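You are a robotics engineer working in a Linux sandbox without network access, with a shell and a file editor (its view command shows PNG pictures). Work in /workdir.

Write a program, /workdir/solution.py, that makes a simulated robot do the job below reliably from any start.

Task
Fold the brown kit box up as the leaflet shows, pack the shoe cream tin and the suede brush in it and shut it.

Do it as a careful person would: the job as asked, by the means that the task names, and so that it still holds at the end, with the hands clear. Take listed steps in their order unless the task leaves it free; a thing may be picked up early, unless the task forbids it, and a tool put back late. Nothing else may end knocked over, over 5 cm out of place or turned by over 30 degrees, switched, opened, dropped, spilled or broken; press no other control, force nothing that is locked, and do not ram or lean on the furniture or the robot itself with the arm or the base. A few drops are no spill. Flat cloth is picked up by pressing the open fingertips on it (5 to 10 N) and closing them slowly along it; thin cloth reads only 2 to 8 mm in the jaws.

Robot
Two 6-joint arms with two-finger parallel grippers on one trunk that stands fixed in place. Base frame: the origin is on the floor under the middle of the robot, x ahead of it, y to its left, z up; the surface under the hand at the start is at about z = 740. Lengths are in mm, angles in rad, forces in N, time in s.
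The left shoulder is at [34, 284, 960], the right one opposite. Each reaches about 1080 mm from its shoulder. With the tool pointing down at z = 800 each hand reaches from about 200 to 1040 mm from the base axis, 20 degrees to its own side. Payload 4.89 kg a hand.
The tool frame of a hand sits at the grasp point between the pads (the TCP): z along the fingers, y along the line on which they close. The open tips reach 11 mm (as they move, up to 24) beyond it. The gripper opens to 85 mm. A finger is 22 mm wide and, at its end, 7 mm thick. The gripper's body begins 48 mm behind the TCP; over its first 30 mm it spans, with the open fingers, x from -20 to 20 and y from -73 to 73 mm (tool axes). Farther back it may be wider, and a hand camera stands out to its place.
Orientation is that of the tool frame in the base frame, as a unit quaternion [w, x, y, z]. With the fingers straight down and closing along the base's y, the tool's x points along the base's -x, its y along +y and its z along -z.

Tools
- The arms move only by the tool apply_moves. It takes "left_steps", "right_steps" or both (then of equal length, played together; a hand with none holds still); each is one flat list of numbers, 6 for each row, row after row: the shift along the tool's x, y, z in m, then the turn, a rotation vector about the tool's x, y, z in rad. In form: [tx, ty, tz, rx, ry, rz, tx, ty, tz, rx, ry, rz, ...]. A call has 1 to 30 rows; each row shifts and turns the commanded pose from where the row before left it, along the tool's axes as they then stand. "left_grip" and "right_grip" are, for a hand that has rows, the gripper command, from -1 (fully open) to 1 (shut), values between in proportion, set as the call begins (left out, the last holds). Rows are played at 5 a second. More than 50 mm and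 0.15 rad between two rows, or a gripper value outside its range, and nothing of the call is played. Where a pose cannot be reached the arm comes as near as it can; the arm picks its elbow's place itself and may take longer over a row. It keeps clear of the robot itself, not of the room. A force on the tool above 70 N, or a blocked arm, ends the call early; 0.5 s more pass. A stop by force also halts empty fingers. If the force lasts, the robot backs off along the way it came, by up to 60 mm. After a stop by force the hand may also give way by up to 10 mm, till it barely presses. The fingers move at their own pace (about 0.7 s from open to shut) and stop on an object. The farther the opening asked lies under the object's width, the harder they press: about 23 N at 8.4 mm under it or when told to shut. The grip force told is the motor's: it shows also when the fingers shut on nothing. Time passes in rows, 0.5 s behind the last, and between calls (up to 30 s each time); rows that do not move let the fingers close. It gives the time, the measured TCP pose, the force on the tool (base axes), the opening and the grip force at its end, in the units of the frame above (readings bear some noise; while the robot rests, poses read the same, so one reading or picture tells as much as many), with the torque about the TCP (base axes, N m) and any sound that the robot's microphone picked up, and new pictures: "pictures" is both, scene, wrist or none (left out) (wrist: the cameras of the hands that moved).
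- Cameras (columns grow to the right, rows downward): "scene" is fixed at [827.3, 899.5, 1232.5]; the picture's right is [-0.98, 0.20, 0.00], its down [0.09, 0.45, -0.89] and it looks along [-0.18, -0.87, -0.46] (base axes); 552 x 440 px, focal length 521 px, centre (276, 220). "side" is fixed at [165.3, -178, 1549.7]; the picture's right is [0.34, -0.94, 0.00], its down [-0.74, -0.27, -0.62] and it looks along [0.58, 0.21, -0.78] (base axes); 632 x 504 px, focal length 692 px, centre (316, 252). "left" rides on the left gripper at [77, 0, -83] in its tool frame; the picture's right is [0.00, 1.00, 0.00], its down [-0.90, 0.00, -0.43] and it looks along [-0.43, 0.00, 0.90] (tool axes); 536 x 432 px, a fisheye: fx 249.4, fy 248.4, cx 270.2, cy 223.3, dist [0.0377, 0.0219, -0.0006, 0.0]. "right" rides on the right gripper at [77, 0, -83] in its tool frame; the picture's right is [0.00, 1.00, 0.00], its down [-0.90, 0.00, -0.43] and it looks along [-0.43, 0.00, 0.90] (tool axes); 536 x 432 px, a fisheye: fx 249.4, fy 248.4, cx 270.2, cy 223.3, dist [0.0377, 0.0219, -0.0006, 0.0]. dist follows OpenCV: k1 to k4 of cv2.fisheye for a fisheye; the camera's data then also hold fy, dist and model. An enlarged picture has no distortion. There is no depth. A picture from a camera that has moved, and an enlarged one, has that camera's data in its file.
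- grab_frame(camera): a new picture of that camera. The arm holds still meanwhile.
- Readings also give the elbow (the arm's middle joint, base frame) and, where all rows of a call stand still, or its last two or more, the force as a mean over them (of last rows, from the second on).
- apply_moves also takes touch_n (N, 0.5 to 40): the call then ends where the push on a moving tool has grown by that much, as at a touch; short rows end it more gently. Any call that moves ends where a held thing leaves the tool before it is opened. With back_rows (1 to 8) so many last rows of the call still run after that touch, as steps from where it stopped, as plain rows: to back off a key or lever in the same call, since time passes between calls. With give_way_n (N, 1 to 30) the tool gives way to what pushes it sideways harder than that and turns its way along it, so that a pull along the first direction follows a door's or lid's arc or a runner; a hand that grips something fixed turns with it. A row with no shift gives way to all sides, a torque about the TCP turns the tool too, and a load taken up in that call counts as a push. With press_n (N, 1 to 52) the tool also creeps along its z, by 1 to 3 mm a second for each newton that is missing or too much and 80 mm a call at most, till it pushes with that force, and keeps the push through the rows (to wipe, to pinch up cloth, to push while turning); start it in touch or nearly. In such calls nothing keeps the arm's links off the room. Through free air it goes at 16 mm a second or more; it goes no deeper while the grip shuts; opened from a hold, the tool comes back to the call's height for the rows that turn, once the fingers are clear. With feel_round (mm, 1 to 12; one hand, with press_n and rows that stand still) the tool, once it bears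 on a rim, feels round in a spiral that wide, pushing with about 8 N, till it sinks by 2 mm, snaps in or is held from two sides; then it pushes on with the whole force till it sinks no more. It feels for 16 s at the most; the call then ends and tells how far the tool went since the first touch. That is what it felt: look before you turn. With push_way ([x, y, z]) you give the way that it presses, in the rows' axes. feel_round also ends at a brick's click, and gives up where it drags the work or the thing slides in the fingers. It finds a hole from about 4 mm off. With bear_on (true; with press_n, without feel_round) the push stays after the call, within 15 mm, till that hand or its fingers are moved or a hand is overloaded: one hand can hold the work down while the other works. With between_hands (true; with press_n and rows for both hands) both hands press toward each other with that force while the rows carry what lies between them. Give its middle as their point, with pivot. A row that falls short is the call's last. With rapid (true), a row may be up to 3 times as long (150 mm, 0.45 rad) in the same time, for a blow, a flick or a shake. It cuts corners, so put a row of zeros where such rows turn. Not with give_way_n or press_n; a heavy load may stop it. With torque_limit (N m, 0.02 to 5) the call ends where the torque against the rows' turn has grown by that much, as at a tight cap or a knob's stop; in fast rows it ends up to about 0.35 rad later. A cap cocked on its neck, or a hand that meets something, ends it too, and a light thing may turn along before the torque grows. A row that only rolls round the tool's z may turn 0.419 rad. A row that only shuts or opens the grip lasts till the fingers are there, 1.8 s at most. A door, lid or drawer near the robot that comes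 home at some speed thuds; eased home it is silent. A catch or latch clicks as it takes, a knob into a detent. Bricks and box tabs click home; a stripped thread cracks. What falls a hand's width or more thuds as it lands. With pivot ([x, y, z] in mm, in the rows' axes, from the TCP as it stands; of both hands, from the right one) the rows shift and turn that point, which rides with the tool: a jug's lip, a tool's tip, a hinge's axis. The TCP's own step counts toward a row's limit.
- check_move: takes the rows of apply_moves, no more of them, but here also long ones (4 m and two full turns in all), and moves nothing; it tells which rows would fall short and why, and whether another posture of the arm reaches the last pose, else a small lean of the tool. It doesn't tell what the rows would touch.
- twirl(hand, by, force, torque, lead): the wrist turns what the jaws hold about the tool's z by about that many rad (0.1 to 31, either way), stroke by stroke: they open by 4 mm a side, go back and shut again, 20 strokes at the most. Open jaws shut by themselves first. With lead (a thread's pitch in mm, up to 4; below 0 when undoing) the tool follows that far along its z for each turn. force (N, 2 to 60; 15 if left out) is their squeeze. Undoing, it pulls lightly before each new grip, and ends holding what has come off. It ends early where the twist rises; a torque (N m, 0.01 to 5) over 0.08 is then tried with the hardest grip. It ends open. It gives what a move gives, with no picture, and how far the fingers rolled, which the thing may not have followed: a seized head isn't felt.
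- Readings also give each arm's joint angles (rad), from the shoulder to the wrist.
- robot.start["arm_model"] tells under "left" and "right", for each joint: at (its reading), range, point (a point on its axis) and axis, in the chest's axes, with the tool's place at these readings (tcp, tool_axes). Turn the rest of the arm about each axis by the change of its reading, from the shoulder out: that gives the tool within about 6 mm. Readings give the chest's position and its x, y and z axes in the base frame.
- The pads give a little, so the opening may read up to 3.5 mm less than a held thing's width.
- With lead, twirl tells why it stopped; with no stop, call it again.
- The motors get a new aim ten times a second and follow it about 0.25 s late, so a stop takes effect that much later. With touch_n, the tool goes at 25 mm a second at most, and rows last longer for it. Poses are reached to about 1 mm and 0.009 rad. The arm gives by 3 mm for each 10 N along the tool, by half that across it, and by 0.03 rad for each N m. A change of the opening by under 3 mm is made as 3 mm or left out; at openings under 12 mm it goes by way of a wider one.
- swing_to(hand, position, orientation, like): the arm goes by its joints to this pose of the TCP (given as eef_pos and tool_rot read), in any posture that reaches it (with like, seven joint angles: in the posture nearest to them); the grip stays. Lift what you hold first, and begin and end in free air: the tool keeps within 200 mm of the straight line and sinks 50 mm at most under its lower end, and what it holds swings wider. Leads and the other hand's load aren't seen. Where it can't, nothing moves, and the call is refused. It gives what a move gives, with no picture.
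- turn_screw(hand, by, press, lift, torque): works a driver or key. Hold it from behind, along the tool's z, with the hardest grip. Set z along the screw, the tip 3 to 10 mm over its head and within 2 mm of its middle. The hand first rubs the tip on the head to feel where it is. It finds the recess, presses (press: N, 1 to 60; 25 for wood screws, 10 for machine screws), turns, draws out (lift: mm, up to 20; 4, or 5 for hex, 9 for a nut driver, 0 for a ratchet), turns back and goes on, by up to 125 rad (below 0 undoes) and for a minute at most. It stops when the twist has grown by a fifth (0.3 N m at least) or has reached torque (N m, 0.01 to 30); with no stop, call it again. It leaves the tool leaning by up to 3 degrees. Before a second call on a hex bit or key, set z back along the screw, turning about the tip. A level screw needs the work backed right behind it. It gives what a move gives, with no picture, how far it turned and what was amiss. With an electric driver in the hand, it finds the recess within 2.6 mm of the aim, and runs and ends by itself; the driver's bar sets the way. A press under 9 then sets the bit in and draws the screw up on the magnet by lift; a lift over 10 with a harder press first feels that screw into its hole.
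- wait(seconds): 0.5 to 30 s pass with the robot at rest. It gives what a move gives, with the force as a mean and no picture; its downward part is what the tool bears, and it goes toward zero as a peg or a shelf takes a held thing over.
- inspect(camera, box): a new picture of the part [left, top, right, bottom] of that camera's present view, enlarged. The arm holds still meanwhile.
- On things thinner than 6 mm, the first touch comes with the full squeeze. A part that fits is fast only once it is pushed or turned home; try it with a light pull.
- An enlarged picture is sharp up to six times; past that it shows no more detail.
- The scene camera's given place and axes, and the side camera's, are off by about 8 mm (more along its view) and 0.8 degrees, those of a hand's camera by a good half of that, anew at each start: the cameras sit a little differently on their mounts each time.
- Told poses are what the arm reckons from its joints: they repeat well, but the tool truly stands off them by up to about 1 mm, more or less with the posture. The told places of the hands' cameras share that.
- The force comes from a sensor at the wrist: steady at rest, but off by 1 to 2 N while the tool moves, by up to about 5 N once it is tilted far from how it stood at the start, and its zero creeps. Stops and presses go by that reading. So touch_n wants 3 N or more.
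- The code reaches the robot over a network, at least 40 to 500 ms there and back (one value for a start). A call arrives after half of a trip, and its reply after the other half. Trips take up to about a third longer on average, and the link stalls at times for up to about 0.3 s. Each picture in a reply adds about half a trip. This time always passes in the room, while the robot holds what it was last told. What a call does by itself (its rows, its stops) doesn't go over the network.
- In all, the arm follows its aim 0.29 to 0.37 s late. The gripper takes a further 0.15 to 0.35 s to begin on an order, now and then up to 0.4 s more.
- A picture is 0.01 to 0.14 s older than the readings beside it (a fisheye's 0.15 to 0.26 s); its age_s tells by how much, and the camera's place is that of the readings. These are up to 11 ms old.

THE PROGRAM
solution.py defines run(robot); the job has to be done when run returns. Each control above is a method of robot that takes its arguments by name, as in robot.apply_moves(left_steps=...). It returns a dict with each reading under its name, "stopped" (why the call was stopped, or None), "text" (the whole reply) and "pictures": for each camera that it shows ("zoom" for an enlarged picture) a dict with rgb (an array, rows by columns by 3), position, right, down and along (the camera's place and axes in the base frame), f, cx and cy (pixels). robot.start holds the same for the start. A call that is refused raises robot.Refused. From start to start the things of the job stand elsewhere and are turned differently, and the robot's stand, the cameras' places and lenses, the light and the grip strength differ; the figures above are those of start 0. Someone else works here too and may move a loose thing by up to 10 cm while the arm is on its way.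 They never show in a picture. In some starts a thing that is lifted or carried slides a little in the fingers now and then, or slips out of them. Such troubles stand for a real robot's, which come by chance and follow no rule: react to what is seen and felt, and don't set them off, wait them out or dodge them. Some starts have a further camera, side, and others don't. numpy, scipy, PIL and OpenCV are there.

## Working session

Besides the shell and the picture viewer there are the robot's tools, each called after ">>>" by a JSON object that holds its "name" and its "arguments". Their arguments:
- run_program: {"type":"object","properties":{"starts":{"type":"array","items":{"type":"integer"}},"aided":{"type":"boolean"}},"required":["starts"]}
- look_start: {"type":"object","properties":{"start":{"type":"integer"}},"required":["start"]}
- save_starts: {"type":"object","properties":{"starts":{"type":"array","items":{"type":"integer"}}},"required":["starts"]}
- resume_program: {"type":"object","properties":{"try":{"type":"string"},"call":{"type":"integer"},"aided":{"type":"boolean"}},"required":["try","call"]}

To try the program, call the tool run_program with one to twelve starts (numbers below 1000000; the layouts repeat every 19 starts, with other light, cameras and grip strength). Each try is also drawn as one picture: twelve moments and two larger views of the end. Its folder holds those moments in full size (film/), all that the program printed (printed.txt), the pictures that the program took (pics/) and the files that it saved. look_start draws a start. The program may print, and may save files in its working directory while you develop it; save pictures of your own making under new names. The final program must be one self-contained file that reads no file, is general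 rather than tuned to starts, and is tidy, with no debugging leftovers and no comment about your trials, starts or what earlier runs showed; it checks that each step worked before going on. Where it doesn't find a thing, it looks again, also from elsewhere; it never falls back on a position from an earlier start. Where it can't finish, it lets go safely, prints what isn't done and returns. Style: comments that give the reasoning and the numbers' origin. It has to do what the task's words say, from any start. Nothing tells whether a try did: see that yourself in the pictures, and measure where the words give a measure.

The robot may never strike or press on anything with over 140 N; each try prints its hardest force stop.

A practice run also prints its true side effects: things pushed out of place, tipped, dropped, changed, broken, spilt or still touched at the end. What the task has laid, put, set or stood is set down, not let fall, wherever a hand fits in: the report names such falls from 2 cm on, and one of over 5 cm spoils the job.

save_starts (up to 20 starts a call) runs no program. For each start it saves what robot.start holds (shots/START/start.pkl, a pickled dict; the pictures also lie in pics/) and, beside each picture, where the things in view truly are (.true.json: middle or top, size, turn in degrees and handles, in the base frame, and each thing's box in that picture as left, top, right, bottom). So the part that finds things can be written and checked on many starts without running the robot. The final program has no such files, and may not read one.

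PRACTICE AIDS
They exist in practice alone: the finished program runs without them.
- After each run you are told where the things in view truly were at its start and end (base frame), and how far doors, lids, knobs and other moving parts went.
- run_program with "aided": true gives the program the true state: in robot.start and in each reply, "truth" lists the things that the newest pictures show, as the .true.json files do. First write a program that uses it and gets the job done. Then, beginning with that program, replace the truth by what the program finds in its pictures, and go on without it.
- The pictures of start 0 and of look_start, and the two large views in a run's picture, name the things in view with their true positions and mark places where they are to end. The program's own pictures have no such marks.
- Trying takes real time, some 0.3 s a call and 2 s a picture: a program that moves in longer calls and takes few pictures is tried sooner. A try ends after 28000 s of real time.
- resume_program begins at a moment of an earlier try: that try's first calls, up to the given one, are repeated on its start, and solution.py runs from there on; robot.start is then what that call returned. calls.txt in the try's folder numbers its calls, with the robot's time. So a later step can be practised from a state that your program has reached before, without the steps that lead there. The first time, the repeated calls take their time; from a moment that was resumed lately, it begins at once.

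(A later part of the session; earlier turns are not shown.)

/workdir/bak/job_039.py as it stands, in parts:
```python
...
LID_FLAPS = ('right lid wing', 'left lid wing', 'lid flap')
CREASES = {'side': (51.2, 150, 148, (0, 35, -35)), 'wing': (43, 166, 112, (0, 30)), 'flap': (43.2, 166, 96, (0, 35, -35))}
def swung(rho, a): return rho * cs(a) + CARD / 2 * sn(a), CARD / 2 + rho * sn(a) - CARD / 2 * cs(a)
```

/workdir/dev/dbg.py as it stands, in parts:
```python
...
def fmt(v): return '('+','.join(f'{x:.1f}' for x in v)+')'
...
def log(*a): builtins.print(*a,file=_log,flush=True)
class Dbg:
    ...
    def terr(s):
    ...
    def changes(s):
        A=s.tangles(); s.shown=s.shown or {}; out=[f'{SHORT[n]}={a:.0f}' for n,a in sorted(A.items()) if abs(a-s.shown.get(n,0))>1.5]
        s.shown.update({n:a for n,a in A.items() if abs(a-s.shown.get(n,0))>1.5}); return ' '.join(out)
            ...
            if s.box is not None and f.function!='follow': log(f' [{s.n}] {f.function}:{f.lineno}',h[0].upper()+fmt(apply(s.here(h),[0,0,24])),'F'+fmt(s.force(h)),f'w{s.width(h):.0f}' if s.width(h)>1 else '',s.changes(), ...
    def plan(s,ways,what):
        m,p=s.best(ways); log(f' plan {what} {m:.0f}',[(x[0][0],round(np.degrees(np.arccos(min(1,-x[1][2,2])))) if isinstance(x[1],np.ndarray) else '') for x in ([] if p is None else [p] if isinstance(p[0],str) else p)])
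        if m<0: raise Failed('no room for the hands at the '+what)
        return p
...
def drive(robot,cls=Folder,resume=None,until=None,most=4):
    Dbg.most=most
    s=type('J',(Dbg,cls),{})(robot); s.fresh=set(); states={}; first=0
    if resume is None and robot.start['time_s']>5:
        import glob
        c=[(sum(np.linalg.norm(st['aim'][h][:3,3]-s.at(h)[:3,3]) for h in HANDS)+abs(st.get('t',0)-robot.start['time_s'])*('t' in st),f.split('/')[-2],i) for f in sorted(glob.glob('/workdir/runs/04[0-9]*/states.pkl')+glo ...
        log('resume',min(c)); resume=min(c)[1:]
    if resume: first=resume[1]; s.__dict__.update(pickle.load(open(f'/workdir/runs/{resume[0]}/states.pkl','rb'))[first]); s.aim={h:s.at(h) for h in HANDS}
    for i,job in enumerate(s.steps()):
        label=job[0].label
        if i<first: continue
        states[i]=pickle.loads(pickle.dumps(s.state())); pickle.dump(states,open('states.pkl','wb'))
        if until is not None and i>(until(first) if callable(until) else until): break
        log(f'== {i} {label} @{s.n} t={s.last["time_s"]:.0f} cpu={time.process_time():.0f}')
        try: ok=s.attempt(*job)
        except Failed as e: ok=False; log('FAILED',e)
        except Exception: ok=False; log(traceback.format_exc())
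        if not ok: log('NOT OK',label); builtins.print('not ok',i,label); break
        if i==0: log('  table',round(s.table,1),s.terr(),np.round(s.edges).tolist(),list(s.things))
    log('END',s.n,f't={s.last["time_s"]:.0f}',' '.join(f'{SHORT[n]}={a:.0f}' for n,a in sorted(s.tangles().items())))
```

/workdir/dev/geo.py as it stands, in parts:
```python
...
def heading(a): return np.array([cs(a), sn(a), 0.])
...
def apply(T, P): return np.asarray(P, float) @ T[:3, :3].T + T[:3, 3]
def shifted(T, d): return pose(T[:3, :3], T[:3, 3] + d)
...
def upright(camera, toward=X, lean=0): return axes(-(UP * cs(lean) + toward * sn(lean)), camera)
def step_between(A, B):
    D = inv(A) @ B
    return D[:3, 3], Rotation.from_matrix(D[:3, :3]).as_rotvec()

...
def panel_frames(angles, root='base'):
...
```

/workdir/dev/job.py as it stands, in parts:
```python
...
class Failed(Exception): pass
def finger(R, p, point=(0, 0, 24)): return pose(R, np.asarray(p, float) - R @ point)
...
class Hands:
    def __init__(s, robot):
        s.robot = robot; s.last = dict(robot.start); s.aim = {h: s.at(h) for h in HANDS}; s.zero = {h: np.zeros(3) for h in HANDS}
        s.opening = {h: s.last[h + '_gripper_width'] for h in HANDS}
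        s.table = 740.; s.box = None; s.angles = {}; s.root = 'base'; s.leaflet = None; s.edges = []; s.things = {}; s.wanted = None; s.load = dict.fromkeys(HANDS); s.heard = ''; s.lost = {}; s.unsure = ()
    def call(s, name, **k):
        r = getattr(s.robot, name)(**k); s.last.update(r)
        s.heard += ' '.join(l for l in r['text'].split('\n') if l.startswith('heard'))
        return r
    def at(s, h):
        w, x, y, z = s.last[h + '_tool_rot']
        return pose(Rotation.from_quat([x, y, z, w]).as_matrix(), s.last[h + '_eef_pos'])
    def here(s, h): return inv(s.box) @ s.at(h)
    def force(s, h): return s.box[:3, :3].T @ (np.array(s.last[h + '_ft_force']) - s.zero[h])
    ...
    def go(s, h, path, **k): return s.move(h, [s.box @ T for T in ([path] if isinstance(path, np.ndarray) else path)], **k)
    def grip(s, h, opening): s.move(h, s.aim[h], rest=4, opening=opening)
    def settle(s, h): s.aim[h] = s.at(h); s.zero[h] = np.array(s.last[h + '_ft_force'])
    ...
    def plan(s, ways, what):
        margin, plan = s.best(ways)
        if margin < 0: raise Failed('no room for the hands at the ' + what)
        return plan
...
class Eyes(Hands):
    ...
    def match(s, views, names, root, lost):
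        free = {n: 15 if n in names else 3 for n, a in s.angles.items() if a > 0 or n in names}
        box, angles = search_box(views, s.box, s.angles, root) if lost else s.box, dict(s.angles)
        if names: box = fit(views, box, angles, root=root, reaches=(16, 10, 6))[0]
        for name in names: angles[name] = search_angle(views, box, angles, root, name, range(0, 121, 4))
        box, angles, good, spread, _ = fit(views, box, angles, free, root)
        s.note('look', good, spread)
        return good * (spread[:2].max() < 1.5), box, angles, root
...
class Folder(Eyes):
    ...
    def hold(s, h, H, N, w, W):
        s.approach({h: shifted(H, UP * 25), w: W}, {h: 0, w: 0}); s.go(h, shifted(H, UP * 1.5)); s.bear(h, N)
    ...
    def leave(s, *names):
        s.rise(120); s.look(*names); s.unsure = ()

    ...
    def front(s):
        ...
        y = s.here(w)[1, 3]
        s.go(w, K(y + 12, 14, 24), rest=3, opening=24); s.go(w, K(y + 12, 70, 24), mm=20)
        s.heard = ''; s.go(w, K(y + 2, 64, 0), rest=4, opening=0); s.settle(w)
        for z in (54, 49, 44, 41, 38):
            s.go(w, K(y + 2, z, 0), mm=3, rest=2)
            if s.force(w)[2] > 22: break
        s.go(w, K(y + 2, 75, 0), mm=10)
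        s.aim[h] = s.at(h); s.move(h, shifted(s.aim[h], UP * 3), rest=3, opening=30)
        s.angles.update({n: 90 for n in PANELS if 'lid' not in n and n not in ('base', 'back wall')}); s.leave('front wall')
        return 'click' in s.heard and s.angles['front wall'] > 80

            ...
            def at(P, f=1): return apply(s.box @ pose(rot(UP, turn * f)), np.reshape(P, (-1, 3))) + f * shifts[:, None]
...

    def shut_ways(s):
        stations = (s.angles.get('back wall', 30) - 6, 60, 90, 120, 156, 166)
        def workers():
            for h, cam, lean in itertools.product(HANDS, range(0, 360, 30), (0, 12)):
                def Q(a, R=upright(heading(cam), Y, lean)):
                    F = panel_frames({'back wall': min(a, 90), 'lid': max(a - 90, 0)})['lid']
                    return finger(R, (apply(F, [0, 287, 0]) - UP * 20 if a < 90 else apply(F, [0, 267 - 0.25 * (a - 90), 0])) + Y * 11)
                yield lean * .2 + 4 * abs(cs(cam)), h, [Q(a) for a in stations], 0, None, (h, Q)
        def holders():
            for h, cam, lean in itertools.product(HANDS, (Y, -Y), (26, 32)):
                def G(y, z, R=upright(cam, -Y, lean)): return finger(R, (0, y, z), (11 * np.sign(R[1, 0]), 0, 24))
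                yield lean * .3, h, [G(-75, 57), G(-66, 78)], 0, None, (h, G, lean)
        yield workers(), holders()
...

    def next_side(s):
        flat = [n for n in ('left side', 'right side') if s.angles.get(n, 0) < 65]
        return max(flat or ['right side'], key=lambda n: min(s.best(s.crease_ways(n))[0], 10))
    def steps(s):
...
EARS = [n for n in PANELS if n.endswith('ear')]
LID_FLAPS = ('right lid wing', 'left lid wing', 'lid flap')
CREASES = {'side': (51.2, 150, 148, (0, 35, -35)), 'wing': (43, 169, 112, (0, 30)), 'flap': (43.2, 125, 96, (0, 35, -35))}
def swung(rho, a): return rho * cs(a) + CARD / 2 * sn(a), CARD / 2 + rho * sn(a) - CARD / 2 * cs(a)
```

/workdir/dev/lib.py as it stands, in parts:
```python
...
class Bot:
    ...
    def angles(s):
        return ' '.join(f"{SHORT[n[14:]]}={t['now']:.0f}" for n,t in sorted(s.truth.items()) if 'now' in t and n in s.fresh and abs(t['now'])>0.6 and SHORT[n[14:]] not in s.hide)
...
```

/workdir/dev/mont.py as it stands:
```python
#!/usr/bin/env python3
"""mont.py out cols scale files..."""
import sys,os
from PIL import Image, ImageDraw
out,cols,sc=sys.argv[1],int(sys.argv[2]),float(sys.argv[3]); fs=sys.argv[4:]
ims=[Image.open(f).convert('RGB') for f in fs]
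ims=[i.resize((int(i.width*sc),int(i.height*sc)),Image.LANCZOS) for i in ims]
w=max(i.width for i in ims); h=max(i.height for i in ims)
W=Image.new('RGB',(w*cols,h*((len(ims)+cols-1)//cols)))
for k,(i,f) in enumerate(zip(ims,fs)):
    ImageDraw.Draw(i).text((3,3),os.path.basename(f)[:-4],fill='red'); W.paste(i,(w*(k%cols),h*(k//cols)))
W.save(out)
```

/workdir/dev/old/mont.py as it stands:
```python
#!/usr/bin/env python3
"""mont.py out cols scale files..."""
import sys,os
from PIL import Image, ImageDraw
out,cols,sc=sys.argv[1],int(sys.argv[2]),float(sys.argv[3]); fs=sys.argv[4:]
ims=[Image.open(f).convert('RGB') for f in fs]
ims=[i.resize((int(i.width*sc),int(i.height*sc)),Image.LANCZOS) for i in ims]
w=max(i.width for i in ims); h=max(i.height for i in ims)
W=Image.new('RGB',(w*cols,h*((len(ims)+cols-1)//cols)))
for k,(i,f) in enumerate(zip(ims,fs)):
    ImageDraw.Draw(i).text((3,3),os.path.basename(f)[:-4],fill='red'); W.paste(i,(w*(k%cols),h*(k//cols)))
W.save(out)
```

```bash
cd /workdir; python3 - <<'E'
p='/workdir/dev/job.py'; t=open(p).read()
old=t[t.index("    def shut_ways(s):"):t.index("    def next_side(s):")]
new='''    def lid_way(s):
        wall, lid = s.angles.get('back wall', 30), s.angles.get('lid', 0)
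        return [(wall - 8, lid, 134)] + [(a, lid, 134) for a in np.linspace(wall, 90, 7)] + [(90, a, np.interp(a, (10, 35, 60), (134, 120, 55))) for a in np.linspace(min(lid, 55), 60, 10)]
    def shut_ways(s):
        def workers():
            for h, cam, lean in itertools.product(HANDS, range(0, 360, 30), (0, 12)):
                def Q(wall, lid, reach, R=upright(heading(cam), Y, lean)):
                    F = panel_frames({'back wall': wall, 'lid': lid})['lid']
                    p = apply(F, [0, 287, 0]) - UP * 20 if wall + lid < 90 else apply(F, [0, 132.7 + reach, 0])
                    return finger(R, p, (*-np.sign(R[1, :2].round(2)) * (11, 5.7), 24))
                yield lean * .2 + 4 * abs(cs(cam)), h, [Q(*p) for p in s.lid_way()[::3] + [(90, 77, 55)]], 0, None, (h, Q)
        def holders():
            for h, cam, lean in itertools.product(HANDS, (Y, -Y), (26, 32)):
                def G(y, z, R=upright(cam, -Y, lean)): return finger(R, (0, y, z), (11 * np.sign(R[1, 0]), 0, 24))
                yield lean * .3, h, [G(-75, 57), G(-62, 103), G(-110, 125)], 0, None, (h, G, lean)
        yield workers(), holders()
    def shut(s):
        (w, Q), (h, G, lean) = s.plan(s.shut_ways(), 'lid'); way = [Q(*p) for p in s.lid_way()]
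        s.hold(h, G(-75, 53.5 + 8 * np.tan(np.radians(lean))), 25, w, shifted(way[0], Y * 12)); s.unsure = 'back wall', 'lid', 'lid flap'
        s.go(w, way[:11], mm=15, rest=2)
        if s.go(w, way[11:], mm=8, touch_n=15): raise Failed('a wing has caught on a side')
        def C(lid, flap, rho=28): return G(*apply(panel_frames({'back wall': 90, 'lid': lid, 'lid flap': flap})['lid flap'], [0, 285.8 + rho, 0])[1:])
        s.aim[h] = s.at(h); s.go(h, [G(-85, 75), G(-120, 85)], mm=15, rest=2); s.settle(h)
        s.go(h, [G(-115, 135), C(60, 20, 35)]); s.go(h, [C(60, flap, 32) for flap in (40, 60, 80, 100)], mm=6, rest=3)
        for lid, flap, rho in ((64, 104, 28), (68, 106, 28), (71, 106, 28), (74, 105, 26), (77, 104, 22)): s.go(h, C(lid, flap, rho), mm=6, rest=3); s.go(w, Q(90, lid, 55), mm=6, rest=3)
        s.go(h, [G(-85, 72), G(-150, 110)], mm=15)
        s.go(w, Q(90, 78, 115), mm=10, rest=3)
        for lid in (81, 85, 88, 91):
            s.go(w, Q(90, lid, 115), mm=6, rest=3)
            if s.force(w)[2] > 10 and lid < 86: break
        s.go(w, Q(90, 87, 115), mm=6, rest=3); s.go(w, Q(90, 82, 115), mm=6, rest=3); s.angles.update({'back wall': 90, 'lid': 90, 'lid flap': 88}); s.leave('lid')
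        return s.angles['back wall'] + s.angles['lid'] > 174

'''
t=t.replace(old,new)
t=t.replace("free = {n: 15 if n in names else 3 for n, a in s.angles.items() if a > 0 or n in names}","free = {n: 15 if n in names else 3 for n, a in s.angles.items() if a > 0 and n not in s.locked or n in names}")
t=t.replace("s.lost = {}; s.unsure = ()","s.lost = {}; s.unsure = s.locked = ()")
t=t.replace("""        s.angles.update({n: 90 for n in PANELS if 'lid' not in n and n not in ('base', 'back wall')}); s.leave('front wall')
        return 'click' in s.heard and s.angles['front wall'] > 80""","""        s.angles.update(dict.fromkeys(TRAY, 90)); s.leave('front wall')
        if 'click' in s.heard and s.angles['front wall'] > 80: s.angles.update(dict.fromkeys(TRAY, 90)); s.locked = TRAY
        return bool(s.locked)""")
t=t.replace("LID_FLAPS = (","TRAY = [n for n in PANELS if 'lid' not in n and n not in ('base', 'back wall')]\nLID_FLAPS = (")
open(p,'w').write(t)
p='/workdir/dev/dbg.py'; t=open(p).read()
t=t.replace("    for i,job in enumerate(s.steps()):","    if first>7: s.locked=TRAY; s.angles.update(dict.fromkeys(TRAY,90))\n    for i,job in enumerate(s.steps()):")
open(p,'w').write(t)
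E
```

```text
(no output)
```

>>> {"name": "resume_program", "arguments": {"try": "045_start11", "call": 331, "aided": true}}

```text
start 11: the program ran to its end; ended at 781 s after 34 calls; force stops 0; side effects: kit box flap is still touched; picture: runs/047_start11/film.png
truly, at the start (base frame, mm): brown kit box middle [626.0, 165.0, 741.0], turned -75.0 degrees; shoe cream tin middle [402.0, 22.0, 750.0], turned -144.0 degrees; brown kit box inside top [627.0, 165.0, 743.0], turned -75.0 degrees; suede brush middle [507.0, -76.0, 752.0], turned -6.0 degrees; brown kit box left side middle [593.0, 283.0, 741.0], turned to 0.0 degrees (shut 90.0, open 0.0); brown kit box left front ear middle [490.0, 254.0, 741.0], turned to -0.0 degrees (shut 90.0, open 0.0); brown kit box left back ear middle [697.0, 311.0, 741.0], turned to 0.0 degrees (shut 90.0, open 0.0); brown kit box right front ear middle [554.0, 19.0, 741.0], turned to -0.0 degrees (shut 90.0, open 0.0); brown kit box right side middle [658.0, 47.0, 741.0], turned to 0.0 degrees (shut 90.0, open 0.0); brown kit box left lid wing middle [801.0, 329.0, 741.0], turned to 0.0 degrees (shut 90.0, open 0.0); leaflet middle [862.0, -92.0, 873.0], turned -148.0 degrees; brown kit box front wall middle [522.0, 137.0, 741.0], turned to -0.0 degrees (shut 90.0, open 0.0); brown kit box back wall middle [729.0, 193.0, 741.0], turned to -0.0 degrees (shut 90.0, open 0.0); brown kit box wall top middle [494.0, 129.0, 741.0], turned to -0.0 degrees (shut 90.0, open 0.0); brown kit box inner wall middle [467.0, 122.0, 741.0], turned to -0.0 degrees (shut 90.0, open 0.0); brown kit box right back ear middle [761.0, 75.0, 741.0], turned to 0.0 degrees (shut 90.0, open 0.0)
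truly, at the end (base frame, mm): brown kit box middle [522.0, 137.0, 741.0], turned -73.0 degrees; shoe cream tin middle [512.0, 172.0, 753.0], turned -66.0 degrees; brown kit box inside top [524.0, 137.0, 743.0], turned -73.0 degrees; suede brush middle [535.0, 94.0, 755.0], turned 18.0 degrees; brown kit box lid flap middle [506.0, 132.0, 918.0], turned to 27.4 degrees (shut 90.0, open 0.0); brown kit box lid middle [570.0, 151.0, 850.0], turned to 56.9 degrees (shut 90.0, open 0.0); brown kit box left lid wing middle [527.0, 233.0, 840.0], turned to 92.9 degrees (shut 90.0, open 0.0); brown kit box right lid wing middle [580.0, 59.0, 840.0], turned to 92.8 degrees (shut 90.0, open 0.0); brown kit box wall top middle [447.0, 114.0, 793.0], turned to 89.7 degrees (shut 90.0, open 0.0); brown kit box inner wall middle [451.0, 115.0, 767.0], turned to 89.5 degrees (shut 90.0, open 0.0); brown kit box front wall middle [444.0, 113.0, 767.0], turned to 89.4 degrees (shut 90.0, open 0.0); brown kit box left side middle [494.0, 229.0, 767.0], turned to 90.6 degrees (shut 90.0, open 0.0); brown kit box right side middle [550.0, 45.0, 767.0], turned to 91.0 degrees (shut 90.0, open 0.0); brown kit box back wall middle [608.0, 163.0, 766.0], turned to 71.7 degrees (shut 90.0, open 0.0); brown kit box left back ear middle [578.0, 224.0, 767.0], turned to 88.7 degrees (shut 90.0, open 0.0); brown kit box right back ear middle [617.0, 95.0, 766.0], turned to 88.9 degrees (shut 90.0, open 0.0)
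truly, parts that move: brown kit box left side turns from 90 (shut) to 0 (open) degrees: 0 at the start, 0 to 90.7 on the way, 90.6 at the end; brown kit box left front ear turns from 90 (shut) to 0 (open) degrees: -0 at the start, -0 to -0 on the way, -0 at the end; brown kit box left back ear turns from 90 (shut) to 0 (open) degrees: 0 at the start, 0 to 90 on the way, 88.7 at the end; brown kit box right front ear turns from 90 (shut) to 0 (open) degrees: -0 at the start, -0 to 89.6 on the way, 89.6 at the end; brown kit box right side turns from 90 (shut) to 0 (open) degrees: 0 at the start, 0 to 91.1 on the way, 91 at the end; brown kit box left lid wing turns from 90 (shut) to 0 (open) degrees: 0 at the start, 0 to 93.2 on the way, 92.9 at the end; brown kit box front wall turns from 90 (shut) to 0 (open) degrees: -0 at the start, -0 to 89.5 on the way, 89.4 at the end; brown kit box back wall turns from 90 (shut) to 0 (open) degrees: -0 at the start, -0 to 90.5 on the way, 71.7 at the end
not ok 15 lid shut
```

```bash
cd /workdir; cut -c1-150 runs/047_start11/log.txt
```

```text
resume (np.float64(0.0), '046_start11', 15)
== 15 lid shut @0 t=716 cpu=1
 plan lid 22 [('l', ''), ('r', '')]
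  look 0.04 [1.33 1.25 0.   0.89]
 [5] LOOK b (-0.6,2.1,-0.1) d(0.5,-2.6,-0.4) 
 [6] hold:233 R(0.3,-85.2,54.5) F(1.1,-0.4,0.4)  BW=30 FW=89 IW=90 LBE=88 LW=93 LS=91 FLAP=66 RBE=87 RW=93 RS=91 WT=90 d(0.5,-2.6,-0.4)
 [7] bear:231 R(0.6,-85.4,53.1) F(-0.3,-0.4,24.4)   d(0.5,-2.6,-0.5)
 [8] shut:481 L(-0.7,63.1,181.4) F(-0.3,1.8,-0.5)  BW=90 LBE=90 LID=11 RBE=90 d(0.4,-2.9,-0.5)
 [9] shut:482 L(-1.3,45.2,81.3) F(1.1,0.2,3.5)  LID=59 d(0.5,-2.4,-0.6)
 [10] shut:484 R(1.4,-130.7,68.7) F(0.4,0.3,-0.5)   d(0.6,-2.5,-0.5)
 [11] shut:485 R(-0.4,-95.1,131.6) F(1.1,-0.7,-0.2)   d(0.5,-3.4,-0.5)
 [12] shut:485 R(-0.5,-74.0,94.6) F(0.4,-3.4,0.9)  BW=88 LID=62 FLAP=102 d(-0.1,-3.2,-0.7)
 [13] shut:486 R(-0.7,-73.6,87.7) F(1.6,-1.7,1.0)  BW=86 LID=67 FLAP=98 d(0.3,-1.0,-0.4)
 [14] shut:486 L(-1.4,44.4,79.1) F(-1.4,2.2,4.8)   d(0.2,-0.8,-0.4)
 [15] shut:486 R(-0.1,-75.0,77.6) F(1.8,-1.6,1.8)  LID=72 FLAP=95 d(0.8,1.4,-0.3)
 [16] shut:486 L(-1.0,42.5,75.6) F(-0.5,1.2,4.4)   d(0.9,1.4,-0.3)
 [17] shut:486 R(-0.9,-76.3,70.1) F(0.7,-1.2,2.2)  LID=76 FLAP=87 d(0.2,5.0,-0.5)
 [18] shut:486 L(-0.9,41.1,71.8) F(-0.2,1.5,2.9)  FLAP=86 d(0.1,5.0,-0.5)
 [19] shut:486 R(-0.2,-78.4,64.4) F(0.8,-2.2,3.1)  LID=78 d(0.3,4.9,-0.4)
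 [20] shut:486 L(-0.8,40.8,71.7) F(-0.5,3.5,7.2)   d(0.4,4.9,-0.5)
 [21] shut:486 R(-0.2,-79.5,61.9) F(0.7,-4.1,5.0)   d(0.6,4.9,-0.6)
 [22] shut:486 L(-0.8,40.9,71.4) F(-1.9,3.0,14.1)   d(0.6,4.8,-0.6)
 [23] shut:487 R(-0.1,-160.4,105.6) F(0.9,-0.6,0.0)  FLAP=84 d(0.6,4.8,-0.6)
 [24] shut:488 L(-1.1,-19.8,77.1) F(0.0,0.1,0.6)  BW=90 FLAP=66 d(0.3,1.9,-0.6)
 [25] shut:490 L(-1.5,-20.4,71.3) F(-0.3,-0.9,1.7)  LID=81 FLAP=64 d(0.4,1.8,-0.6)
 [26] shut:490 L(-1.3,-21.5,63.6) F(-0.9,0.1,3.7)  LID=85 FLAP=44 d(0.4,1.9,-0.6)
 [27] shut:490 L(-1.0,-21.3,59.9) F(-1.6,0.1,8.8)  LID=87 FLAP=24 d(0.4,1.8,-0.6)
 [28] shut:490 L(-1.2,-21.5,56.6) F(-2.3,2.3,16.0)  LID=89 FLAP=0 d(0.5,1.7,-0.7)
 [29] shut:492 L(-1.4,-21.9,58.8) F(-0.4,-0.6,2.1)  FLAP=18 d(0.6,1.8,-0.7)
 [30] shut:492 L(-1.3,-21.6,68.9) F(0.6,0.5,0.6)  LID=83 FLAP=23 d(0.6,1.7,-0.7)
  look 0.78 [0.37 0.23 0.   0.2 ]
 [34] LOOK b (0.4,4.6,0.1) d(0.1,-2.8,-0.8) FLAP=88/27 LID=52/57
 RETRY lid shut: not yet
Traceback (most recent call last):
  File "/workdir/dev/dbg.py", line 60, in drive
    try: ok=s.attempt(*job)
            ~~~~~~~~~^^^^^^
  File "/workdir/dev/job.py", line 521, in attempt
    s.say(f'{step.label}: not yet')
    ~~~~~^^^^^^^^^^^^^^^^^^^^^^^^^^
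  File "/workdir/dev/dbg.py", line 43, in say
    if s.retries>s.most: raise SystemError('too many retries')
                         ^^^^^^^^^^^^^^^^^^^^^^^^^^^^^^^^^^^^^
SystemError: too many retries

NOT OK lid shut
END 34 t=781 BW=72 FW=89 IW=90 LBE=89 LW=93 LS=91 LID=57 FLAP=27 RBE=89 RW=93 RS=91 WT=90
```

```bash
cd /workdir; python3 - <<'E'
p='/workdir/dev/job.py'; t=open(p).read()
old=t[t.index("        s.go(h, [G(-115, 135), C(60, 20, 35)])"):t.index("        s.go(w, Q(90, 78, 115), mm=10, rest=3)")]
new='''        s.go(h, [G(-125, 120), C(68, 20, 38)]); s.go(w, Q(90, 68, 55), mm=3)
        s.go(h, [C(68, flap, 38 - max(0, flap - 65) / 7) for flap in (40, 60, 75, 90, 100)], mm=5, rest=3)
        lid, deeper = 68, 0
        while lid < 78:
            if s.force(w)[2] < 11: lid += 2
            elif deeper < 15: deeper += 2.5
            else: raise Failed('the flap does not go in')
            s.together({h: shifted(C(lid, 100 + (lid - 68) / 3, 33 - (lid - 68)), Y * deeper), w: Q(90, lid, 55)})
        s.go(h, [G(-85, 72), G(-150, 110)], mm=15)
'''
t=t.replace(old,new)
t=t.replace("""    def grip(s, h, opening):""","""    def together(s, goals):
        steps = {h + '_steps': [float(v) for v in [*step_between(s.aim[h], s.box @ T)[0] / 3000, 0, 0, 0] * 3 + [0] * 18] for h, T in goals.items()}
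        why = s.call('apply_moves', **steps)['stopped']; s.aim.update({h: s.box @ T for h, T in goals.items()})
        if why: raise Failed('a hand was ' + why)
    def grip(s, h, opening):""")
t=t.replace("s.leave('lid')\n        return s.angles['back wall'] + s.angles['lid'] > 174","s.leave('lid', 'back wall')\n        return s.angles['back wall'] + s.angles['lid'] > 170")
t=t.replace("if s.force(w)[2] > 10 and lid < 86: break","if s.force(w)[2] > 8 and lid < 89: break")
open(p,'w').write(t)
p='/workdir/dev/dbg.py'; t=open(p).read()
t=t.replace("    def plan(s,ways,what):","""    def together(s,goals):
        super().together(goals); log(f' [{s.n}] both',*[h[0].upper()+fmt(apply(s.here(h),[0,0,24]))+' F'+fmt(s.force(h)) for h in goals],s.changes(),s.terr())
    def plan(s,ways,what):""")
open(p,'w').write(t)
E
```

```text
(no output)
```

>>> {"name": "resume_program", "arguments": {"try": "045_start11", "call": 331, "aided": true}}

```text
start 11: the program ran to its end; ended at 777 s after 30 calls; force stops 0; side effects: kit box flap is still touched; picture: runs/048_start11/film.png
truly, at the start (base frame, mm): brown kit box middle [626.0, 165.0, 741.0], turned -75.0 degrees; shoe cream tin middle [402.0, 22.0, 750.0], turned -144.0 degrees; brown kit box inside top [627.0, 165.0, 743.0], turned -75.0 degrees; suede brush middle [507.0, -76.0, 752.0], turned -6.0 degrees; brown kit box left side middle [593.0, 283.0, 741.0], turned to 0.0 degrees (shut 90.0, open 0.0); brown kit box left front ear middle [490.0, 254.0, 741.0], turned to -0.0 degrees (shut 90.0, open 0.0); brown kit box left back ear middle [697.0, 311.0, 741.0], turned to 0.0 degrees (shut 90.0, open 0.0); brown kit box right front ear middle [554.0, 19.0, 741.0], turned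 to -0.0 degrees (shut 90.0, open 0.0); brown kit box right side middle [658.0, 47.0, 741.0], turned to 0.0 degrees (shut 90.0, open 0.0); brown kit box left lid wing middle [801.0, 329.0, 741.0], turned to 0.0 degrees (shut 90.0, open 0.0); leaflet middle [862.0, -92.0, 873.0], turned -148.0 degrees; brown kit box front wall middle [522.0, 137.0, 741.0], turned to -0.0 degrees (shut 90.0, open 0.0); brown kit box back wall middle [729.0, 193.0, 741.0], turned to -0.0 degrees (shut 90.0, open 0.0); brown kit box wall top middle [494.0, 129.0, 741.0], turned to -0.0 degrees (shut 90.0, open 0.0); brown kit box inner wall middle [467.0, 122.0, 741.0], turned to -0.0 degrees (shut 90.0, open 0.0); brown kit box right back ear middle [761.0, 75.0, 741.0], turned to 0.0 degrees (shut 90.0, open 0.0)
truly, at the end (base frame, mm): brown kit box middle [487.0, 126.0, 741.0], turned -73.0 degrees; shoe cream tin middle [478.0, 162.0, 753.0], turned -66.0 degrees; brown kit box inside top [489.0, 127.0, 743.0], turned -73.0 degrees; suede brush middle [502.0, 84.0, 755.0], turned 17.0 degrees; brown kit box lid flap middle [495.0, 128.0, 925.0], turned to 43.2 degrees (shut 90.0, open 0.0); brown kit box lid middle [551.0, 145.0, 853.0], turned to 57.1 degrees (shut 90.0, open 0.0); brown kit box left lid wing middle [507.0, 227.0, 846.0], turned to 93.1 degrees (shut 90.0, open 0.0); brown kit box right lid wing middle [559.0, 53.0, 846.0], turned to 93.0 degrees (shut 90.0, open 0.0); brown kit box wall top middle [412.0, 103.0, 793.0], turned to 89.7 degrees (shut 90.0, open 0.0); brown kit box back wall middle [577.0, 153.0, 764.0], turned to 63.1 degrees (shut 90.0, open 0.0); brown kit box inner wall middle [416.0, 104.0, 767.0], turned to 89.5 degrees (shut 90.0, open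 0.0); brown kit box front wall middle [409.0, 102.0, 767.0], turned to 89.4 degrees (shut 90.0, open 0.0); brown kit box left back ear middle [543.0, 214.0, 767.0], turned to 88.7 degrees (shut 90.0, open 0.0); brown kit box right back ear middle [582.0, 84.0, 766.0], turned to 88.5 degrees (shut 90.0, open 0.0); brown kit box left side middle [460.0, 218.0, 767.0], turned to 90.6 degrees (shut 90.0, open 0.0); brown kit box right side middle [515.0, 34.0, 767.0], turned to 91.0 degrees (shut 90.0, open 0.0)
truly, parts that move: brown kit box left side turns from 90 (shut) to 0 (open) degrees: 0 at the start, 0 to 90.7 on the way, 90.6 at the end; brown kit box left front ear turns from 90 (shut) to 0 (open) degrees: -0 at the start, -0 to -0 on the way, -0 at the end; brown kit box left back ear turns from 90 (shut) to 0 (open) degrees: 0 at the start, 0 to 90 on the way, 88.7 at the end; brown kit box right front ear turns from 90 (shut) to 0 (open) degrees: -0 at the start, -0 to 89.6 on the way, 89.6 at the end; brown kit box right side turns from 90 (shut) to 0 (open) degrees: 0 at the start, 0 to 91.1 on the way, 91 at the end; brown kit box left lid wing turns from 90 (shut) to 0 (open) degrees: 0 at the start, 0 to 93.2 on the way, 93.1 at the end; brown kit box front wall turns from 90 (shut) to 0 (open) degrees: -0 at the start, -0 to 89.5 on the way, 89.4 at the end; brown kit box back wall turns from 90 (shut) to 0 (open) degrees: -0 at the start, -0 to 90.5 on the way, 63.1 at the end
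not ok 15 lid shut
```

```bash
cd /workdir; cut -c1-150 runs/048_start11/log.txt | sed -n '9,$p'
```

```text
 [9] shut:486 L(-0.5,45.1,81.8) F(-1.2,-0.4,1.4)  LID=59 d(0.5,-2.4,-0.6)
 [10] shut:488 R(1.2,-130.7,68.0) F(-0.7,0.7,-0.5)   d(0.5,-2.4,-0.6)
 [11] shut:489 R(-0.4,-108.3,108.1) F(1.4,-0.8,0.1)   d(0.5,-3.8,-0.3)
 [12] shut:489 L(-0.5,41.4,74.2) F(-1.6,0.2,1.8)  LID=67 d(0.5,-4.2,-0.4)
 [13] shut:490 R(-0.3,-79.0,73.7) F(2.1,-2.6,-0.1)  FLAP=106 d(0.5,-4.3,-0.3)
 [14] both R(-0.2,-79.1,70.2) F(1.1,-3.0,-0.6) L(-0.5,41.9,73.4) F(-1.5,0.5,4.1)  d(0.5,-4.3,-0.4)
 [15] both R(-0.1,-78.7,66.4) F(1.0,-2.2,0.4) L(-0.5,41.0,72.2) F(-1.0,0.6,5.1) LID=70 FLAP=108 d(0.4,-4.3,-0.4)
 [16] both R(-0.0,-78.6,63.1) F(1.6,-2.3,0.7) L(-0.4,40.0,71.0) F(-0.9,2.0,4.2) FLAP=110 d(0.6,-4.4,-0.5)
 [17] both R(-0.3,-79.3,60.6) F(1.1,-2.4,0.3) L(-0.5,39.8,69.2) F(-0.8,2.7,5.1) LID=73 d(0.5,-4.3,-0.5)
 [18] both R(-0.4,-79.2,57.5) F(1.9,-2.4,1.7) L(-0.2,38.9,67.3) F(-0.8,3.3,5.4) LID=75 d(0.6,-4.3,-0.5)
 [19] shut:497 R(0.3,-160.4,104.8) F(0.4,-0.2,0.0)  LID=77 FLAP=97 d(0.7,-4.5,-0.7)
 [20] shut:498 L(-0.8,-20.5,77.4) F(-0.7,-0.7,0.3)  LID=73 FLAP=66 d(-0.0,-34.7,-0.7)
 [21] shut:500 L(-0.7,-21.6,71.8) F(-0.1,-1.1,0.7)  LID=78 d(0.0,-34.7,-0.7)
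 [22] shut:500 L(-1.0,-22.3,64.1) F(-1.0,-0.4,2.0)  LID=83 FLAP=58 d(-0.1,-34.6,-0.8)
 [23] shut:500 L(-0.9,-22.8,60.1) F(-1.0,-1.5,6.5)  LID=86 FLAP=38 d(0.0,-34.7,-0.7)
 [24] shut:500 L(-0.8,-22.2,57.4) F(-2.3,0.3,12.4)  LID=88 FLAP=16 d(-0.2,-34.7,-0.7)
 [25] shut:502 L(-0.7,-22.8,59.9) F(-0.8,0.1,0.7)  LID=86 FLAP=37 d(0.0,-34.7,-0.7)
 [26] shut:502 L(-0.1,-21.8,69.8) F(-0.9,-0.0,-0.5)  LID=80 FLAP=40 d(-0.1,-34.5,-0.6)
  look 0.79 [0.35 0.21 0.   0.19]
 [30] LOOK b (0.5,-32.5,-0.2) d(-0.5,-2.1,-0.6) BW=66/63 FLAP=88/43 LID=54/57
 RETRY lid shut: not yet
Traceback (most recent call last):
  File "/workdir/dev/dbg.py", line 62, in drive
    try: ok=s.attempt(*job)
            ~~~~~~~~~^^^^^^
  File "/workdir/dev/job.py", line 531, in attempt
    s.say(f'{step.label}: not yet')
    ~~~~~^^^^^^^^^^^^^^^^^^^^^^^^^^
  File "/workdir/dev/dbg.py", line 45, in say
    if s.retries>s.most: raise SystemError('too many retries')
                         ^^^^^^^^^^^^^^^^^^^^^^^^^^^^^^^^^^^^^
SystemError: too many retries

NOT OK lid shut
END 30 t=777 BW=63 FW=89 IW=90 LBE=89 LW=93 LS=91 LID=57 FLAP=43 RBE=88 RW=93 RS=91 WT=90
```

```bash
cd /workdir; python3 - <<'E'
p='/workdir/dev/job.py'; t=open(p).read()
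old=t[t.index("        s.go(h, [G(-85, 72), G(-150, 110)], mm=15)\n        s.go(w, Q(90, 78, 115)"):t.index("s.angles.update({'back wall': 90, 'lid': 90, 'lid flap': 88})")]
new='''        s.go(w, Q(90, 81, 55), mm=2); s.go(h, [G(-85, 72), G(-150, 110)], mm=15)
        for lid in (84, 87, 90, 93):
            s.go(w, Q(90, lid, 55), mm=2, rest=3)
            if s.force(w)[2] > 14: break
        for lid in (90, 87, 80): s.go(w, Q(90, lid, 55), mm=2, rest=3)
        '''
t=t.replace(old,new)
open(p,'w').write(t)
E
```

```text
(no output)
```

>>> {"name": "resume_program", "arguments": {"try": "045_start11", "call": 331, "aided": true}}

```text
start 11: the program ran to its end; ended at 779 s after 31 calls; force stops 0; side effects: none; picture: runs/049_start11/film.png
truly, at the start (base frame, mm): brown kit box middle [626.0, 165.0, 741.0], turned -75.0 degrees; shoe cream tin middle [402.0, 22.0, 750.0], turned -144.0 degrees; brown kit box inside top [627.0, 165.0, 743.0], turned -75.0 degrees; suede brush middle [507.0, -76.0, 752.0], turned -6.0 degrees; brown kit box left side middle [593.0, 283.0, 741.0], turned to 0.0 degrees (shut 90.0, open 0.0); brown kit box left front ear middle [490.0, 254.0, 741.0], turned to -0.0 degrees (shut 90.0, open 0.0); brown kit box left back ear middle [697.0, 311.0, 741.0], turned to 0.0 degrees (shut 90.0, open 0.0); brown kit box right front ear middle [554.0, 19.0, 741.0], turned to -0.0 degrees (shut 90.0, open 0.0); brown kit box right side middle [658.0, 47.0, 741.0], turned to 0.0 degrees (shut 90.0, open 0.0); brown kit box left lid wing middle [801.0, 329.0, 741.0], turned to 0.0 degrees (shut 90.0, open 0.0); leaflet middle [862.0, -92.0, 873.0], turned -148.0 degrees; brown kit box front wall middle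 [522.0, 137.0, 741.0], turned to -0.0 degrees (shut 90.0, open 0.0); brown kit box back wall middle [729.0, 193.0, 741.0], turned to -0.0 degrees (shut 90.0, open 0.0); brown kit box wall top middle [494.0, 129.0, 741.0], turned to -0.0 degrees (shut 90.0, open 0.0); brown kit box inner wall middle [467.0, 122.0, 741.0], turned to -0.0 degrees (shut 90.0, open 0.0); brown kit box right back ear middle [761.0, 75.0, 741.0], turned to 0.0 degrees (shut 90.0, open 0.0)
truly, at the end (base frame, mm): brown kit box middle [516.0, 135.0, 741.0], turned -73.0 degrees; shoe cream tin middle [506.0, 170.0, 753.0], turned -66.0 degrees; suede brush middle [531.0, 93.0, 755.0], turned 18.0 degrees; brown kit box lid middle [523.0, 137.0, 790.0], turned to 94.3 degrees (shut 90.0, open 0.0); brown kit box back wall middle [595.0, 159.0, 767.0], turned to 87.6 degrees (shut 90.0, open 0.0); brown kit box left back ear middle [572.0, 222.0, 767.0], turned to 89.5 degrees (shut 90.0, open 0.0); brown kit box right back ear middle [611.0, 93.0, 766.0], turned to 89.5 degrees (shut 90.0, open 0.0); brown kit box wall top middle [441.0, 112.0, 793.0], turned to 89.7 degrees (shut 90.0, open 0.0); brown kit box left lid wing middle [494.0, 223.0, 770.0], turned to 93.2 degrees (shut 90.0, open 0.0); brown kit box right lid wing middle [547.0, 49.0, 770.0], turned to 93.0 degrees (shut 90.0, open 0.0); brown kit box left side middle [488.0, 227.0, 767.0], turned to 90.6 degrees (shut 90.0, open 0.0); brown kit box right side middle [545.0, 43.0, 767.0], turned to 91.0 degrees (shut 90.0, open 0.0); brown kit box lid flap middle [449.0, 114.0, 766.0], turned to 85.4 degrees (shut 90.0, open 0.0); brown kit box inner wall middle [445.0, 113.0, 767.0], turned to 89.5 degrees (shut 90.0,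 open 0.0); brown kit box front wall middle [438.0, 111.0, 767.0], turned to 89.4 degrees (shut 90.0, open 0.0); leaflet middle [862.0, -92.0, 873.0], turned -148.0 degrees
truly, parts that move: brown kit box left side turns from 90 (shut) to 0 (open) degrees: 0 at the start, 0 to 90.7 on the way, 90.6 at the end; brown kit box left front ear turns from 90 (shut) to 0 (open) degrees: -0 at the start, -0 to -0 on the way, -0 at the end; brown kit box left back ear turns from 90 (shut) to 0 (open) degrees: 0 at the start, 0 to 90 on the way, 89.5 at the end; brown kit box right front ear turns from 90 (shut) to 0 (open) degrees: -0 at the start, -0 to 89.6 on the way, 89.6 at the end; brown kit box right side turns from 90 (shut) to 0 (open) degrees: 0 at the start, 0 to 91.1 on the way, 91 at the end; brown kit box left lid wing turns from 90 (shut) to 0 (open) degrees: 0 at the start, 0 to 93.2 on the way, 93.2 at the end; brown kit box front wall turns from 90 (shut) to 0 (open) degrees: -0 at the start, -0 to 89.6 on the way, 89.4 at the end; brown kit box back wall turns from 90 (shut) to 0 (open) degrees: -0 at the start, -0 to 90.5 on the way, 87.6 at the end
```

```bash
cd /workdir; cut -c1-150 runs/049_start11/log.txt | sed -n '13,$p'
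```

```text
 [13] shut:490 R(-0.0,-79.0,72.8) F(-0.4,-2.4,-0.4)  FLAP=106 d(0.6,-3.7,-0.3)
 [14] both R(-0.0,-78.8,69.3) F(-0.1,-2.7,-0.1) L(-0.9,41.6,73.1) F(0.4,2.8,3.1) FLAP=107 d(0.4,-3.8,-0.4)
 [15] both R(0.4,-79.1,65.9) F(-1.2,-2.2,0.0) L(-0.7,40.9,71.9) F(-0.2,2.9,4.6) LID=70 d(0.5,-3.8,-0.3)
 [16] both R(0.1,-79.0,62.9) F(0.7,-1.6,0.3) L(-0.6,40.2,70.2) F(-0.0,3.2,5.2) LID=72 FLAP=109 d(0.6,-3.9,-0.4)
 [17] both R(0.2,-79.1,59.4) F(-0.2,-1.3,-0.1) L(-0.6,40.0,68.7) F(1.7,2.7,5.3) LID=73 d(0.5,-3.8,-0.3)
 [18] both R(0.2,-79.5,56.9) F(0.4,-5.0,1.0) L(-0.7,39.4,67.0) F(-0.3,3.9,6.0) LID=75 d(0.5,-3.8,-0.3)
 [19] shut:497 L(-0.8,39.1,65.5) F(-0.1,3.8,8.2)  LID=77 FLAP=112 d(0.4,-3.7,-0.4)
 [20] shut:497 R(-0.3,-159.7,105.1) F(-1.1,-0.8,-0.5)  LID=81 FLAP=96 d(0.4,-4.2,-0.3)
 [21] shut:499 L(-0.8,38.1,60.0) F(0.2,-0.1,2.8)  LID=84 FLAP=94 d(0.5,-4.2,-0.4)
 [22] shut:499 L(-0.7,37.8,56.4) F(-0.0,0.3,1.8)  LID=89 FLAP=91 d(0.5,-4.3,-0.4)
 [23] shut:499 L(-0.9,37.6,54.4) F(0.7,0.4,3.5)  LID=91 FLAP=89 d(0.5,-4.3,-0.4)
 [24] shut:499 L(-1.1,38.2,53.3) F(-0.3,0.2,7.2)  BW=89 LID=94 FLAP=86 d(0.6,-4.3,-0.4)
 [25] shut:501 L(-0.4,37.4,53.7) F(-0.0,0.5,1.3)   d(0.6,-4.2,-0.4)
 [26] shut:501 L(-0.3,37.5,55.8) F(1.0,-0.0,-0.5)   d(0.6,-4.4,-0.4)
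 [27] shut:501 L(-0.8,37.8,62.9) F(0.6,0.5,-0.5)   d(0.6,-4.4,-0.4)
 [31] LOOK b (0.6,-3.7,0.0) d(0.1,-0.8,-0.4) BW=87/88 LID=91/94
END 31 t=778 BW=88 FW=89 IW=90 LBE=90 LW=93 LS=91 LID=94 FLAP=85 RBE=90 RW=93 RS=91 WT=90
```

```bash
cd /workdir; python3 - <<'E'
p='/workdir/dev/job.py'; t=open(p).read()
old=t[t.index("        for lid in (84, 87, 90, 93):"):t.index("s.angles.update({'back wall': 90, 'lid': 90, 'lid flap': 88})")]
new='''        for lid in (84, 87, 90):
            s.go(w, Q(90, lid, 55), mm=2, rest=3)
            if s.force(w)[2] > 9: break
        s.go(w, shifted(Q(90, 75, 55), Y * 10), mm=5); s.go(w, Q(90, 0, 90)); '''
t=t.replace(old,new).replace("'wing': (43, 169,","'wing': (43, 166,")
open(p,'w').write(t)
E
cp dev/job.py bak/job_049.py
ls runs/045_start11/pics | tail -22 | grep png | tr '\n' ' '; nproc; python3 dev/mont.py tmp/m.png 3 0.8 $(ls runs/045_start11/pics/*left.png runs/045_start11/pics/*right.png | sort | tail -8 | head -6)
```

```text
353_scene.png 359_right.png 365_left.png 366_right.png 367_scene.png 374_left.png 375_right.png 376_scene.png 395_left.png 396_right.png 397_scene.png 2
```

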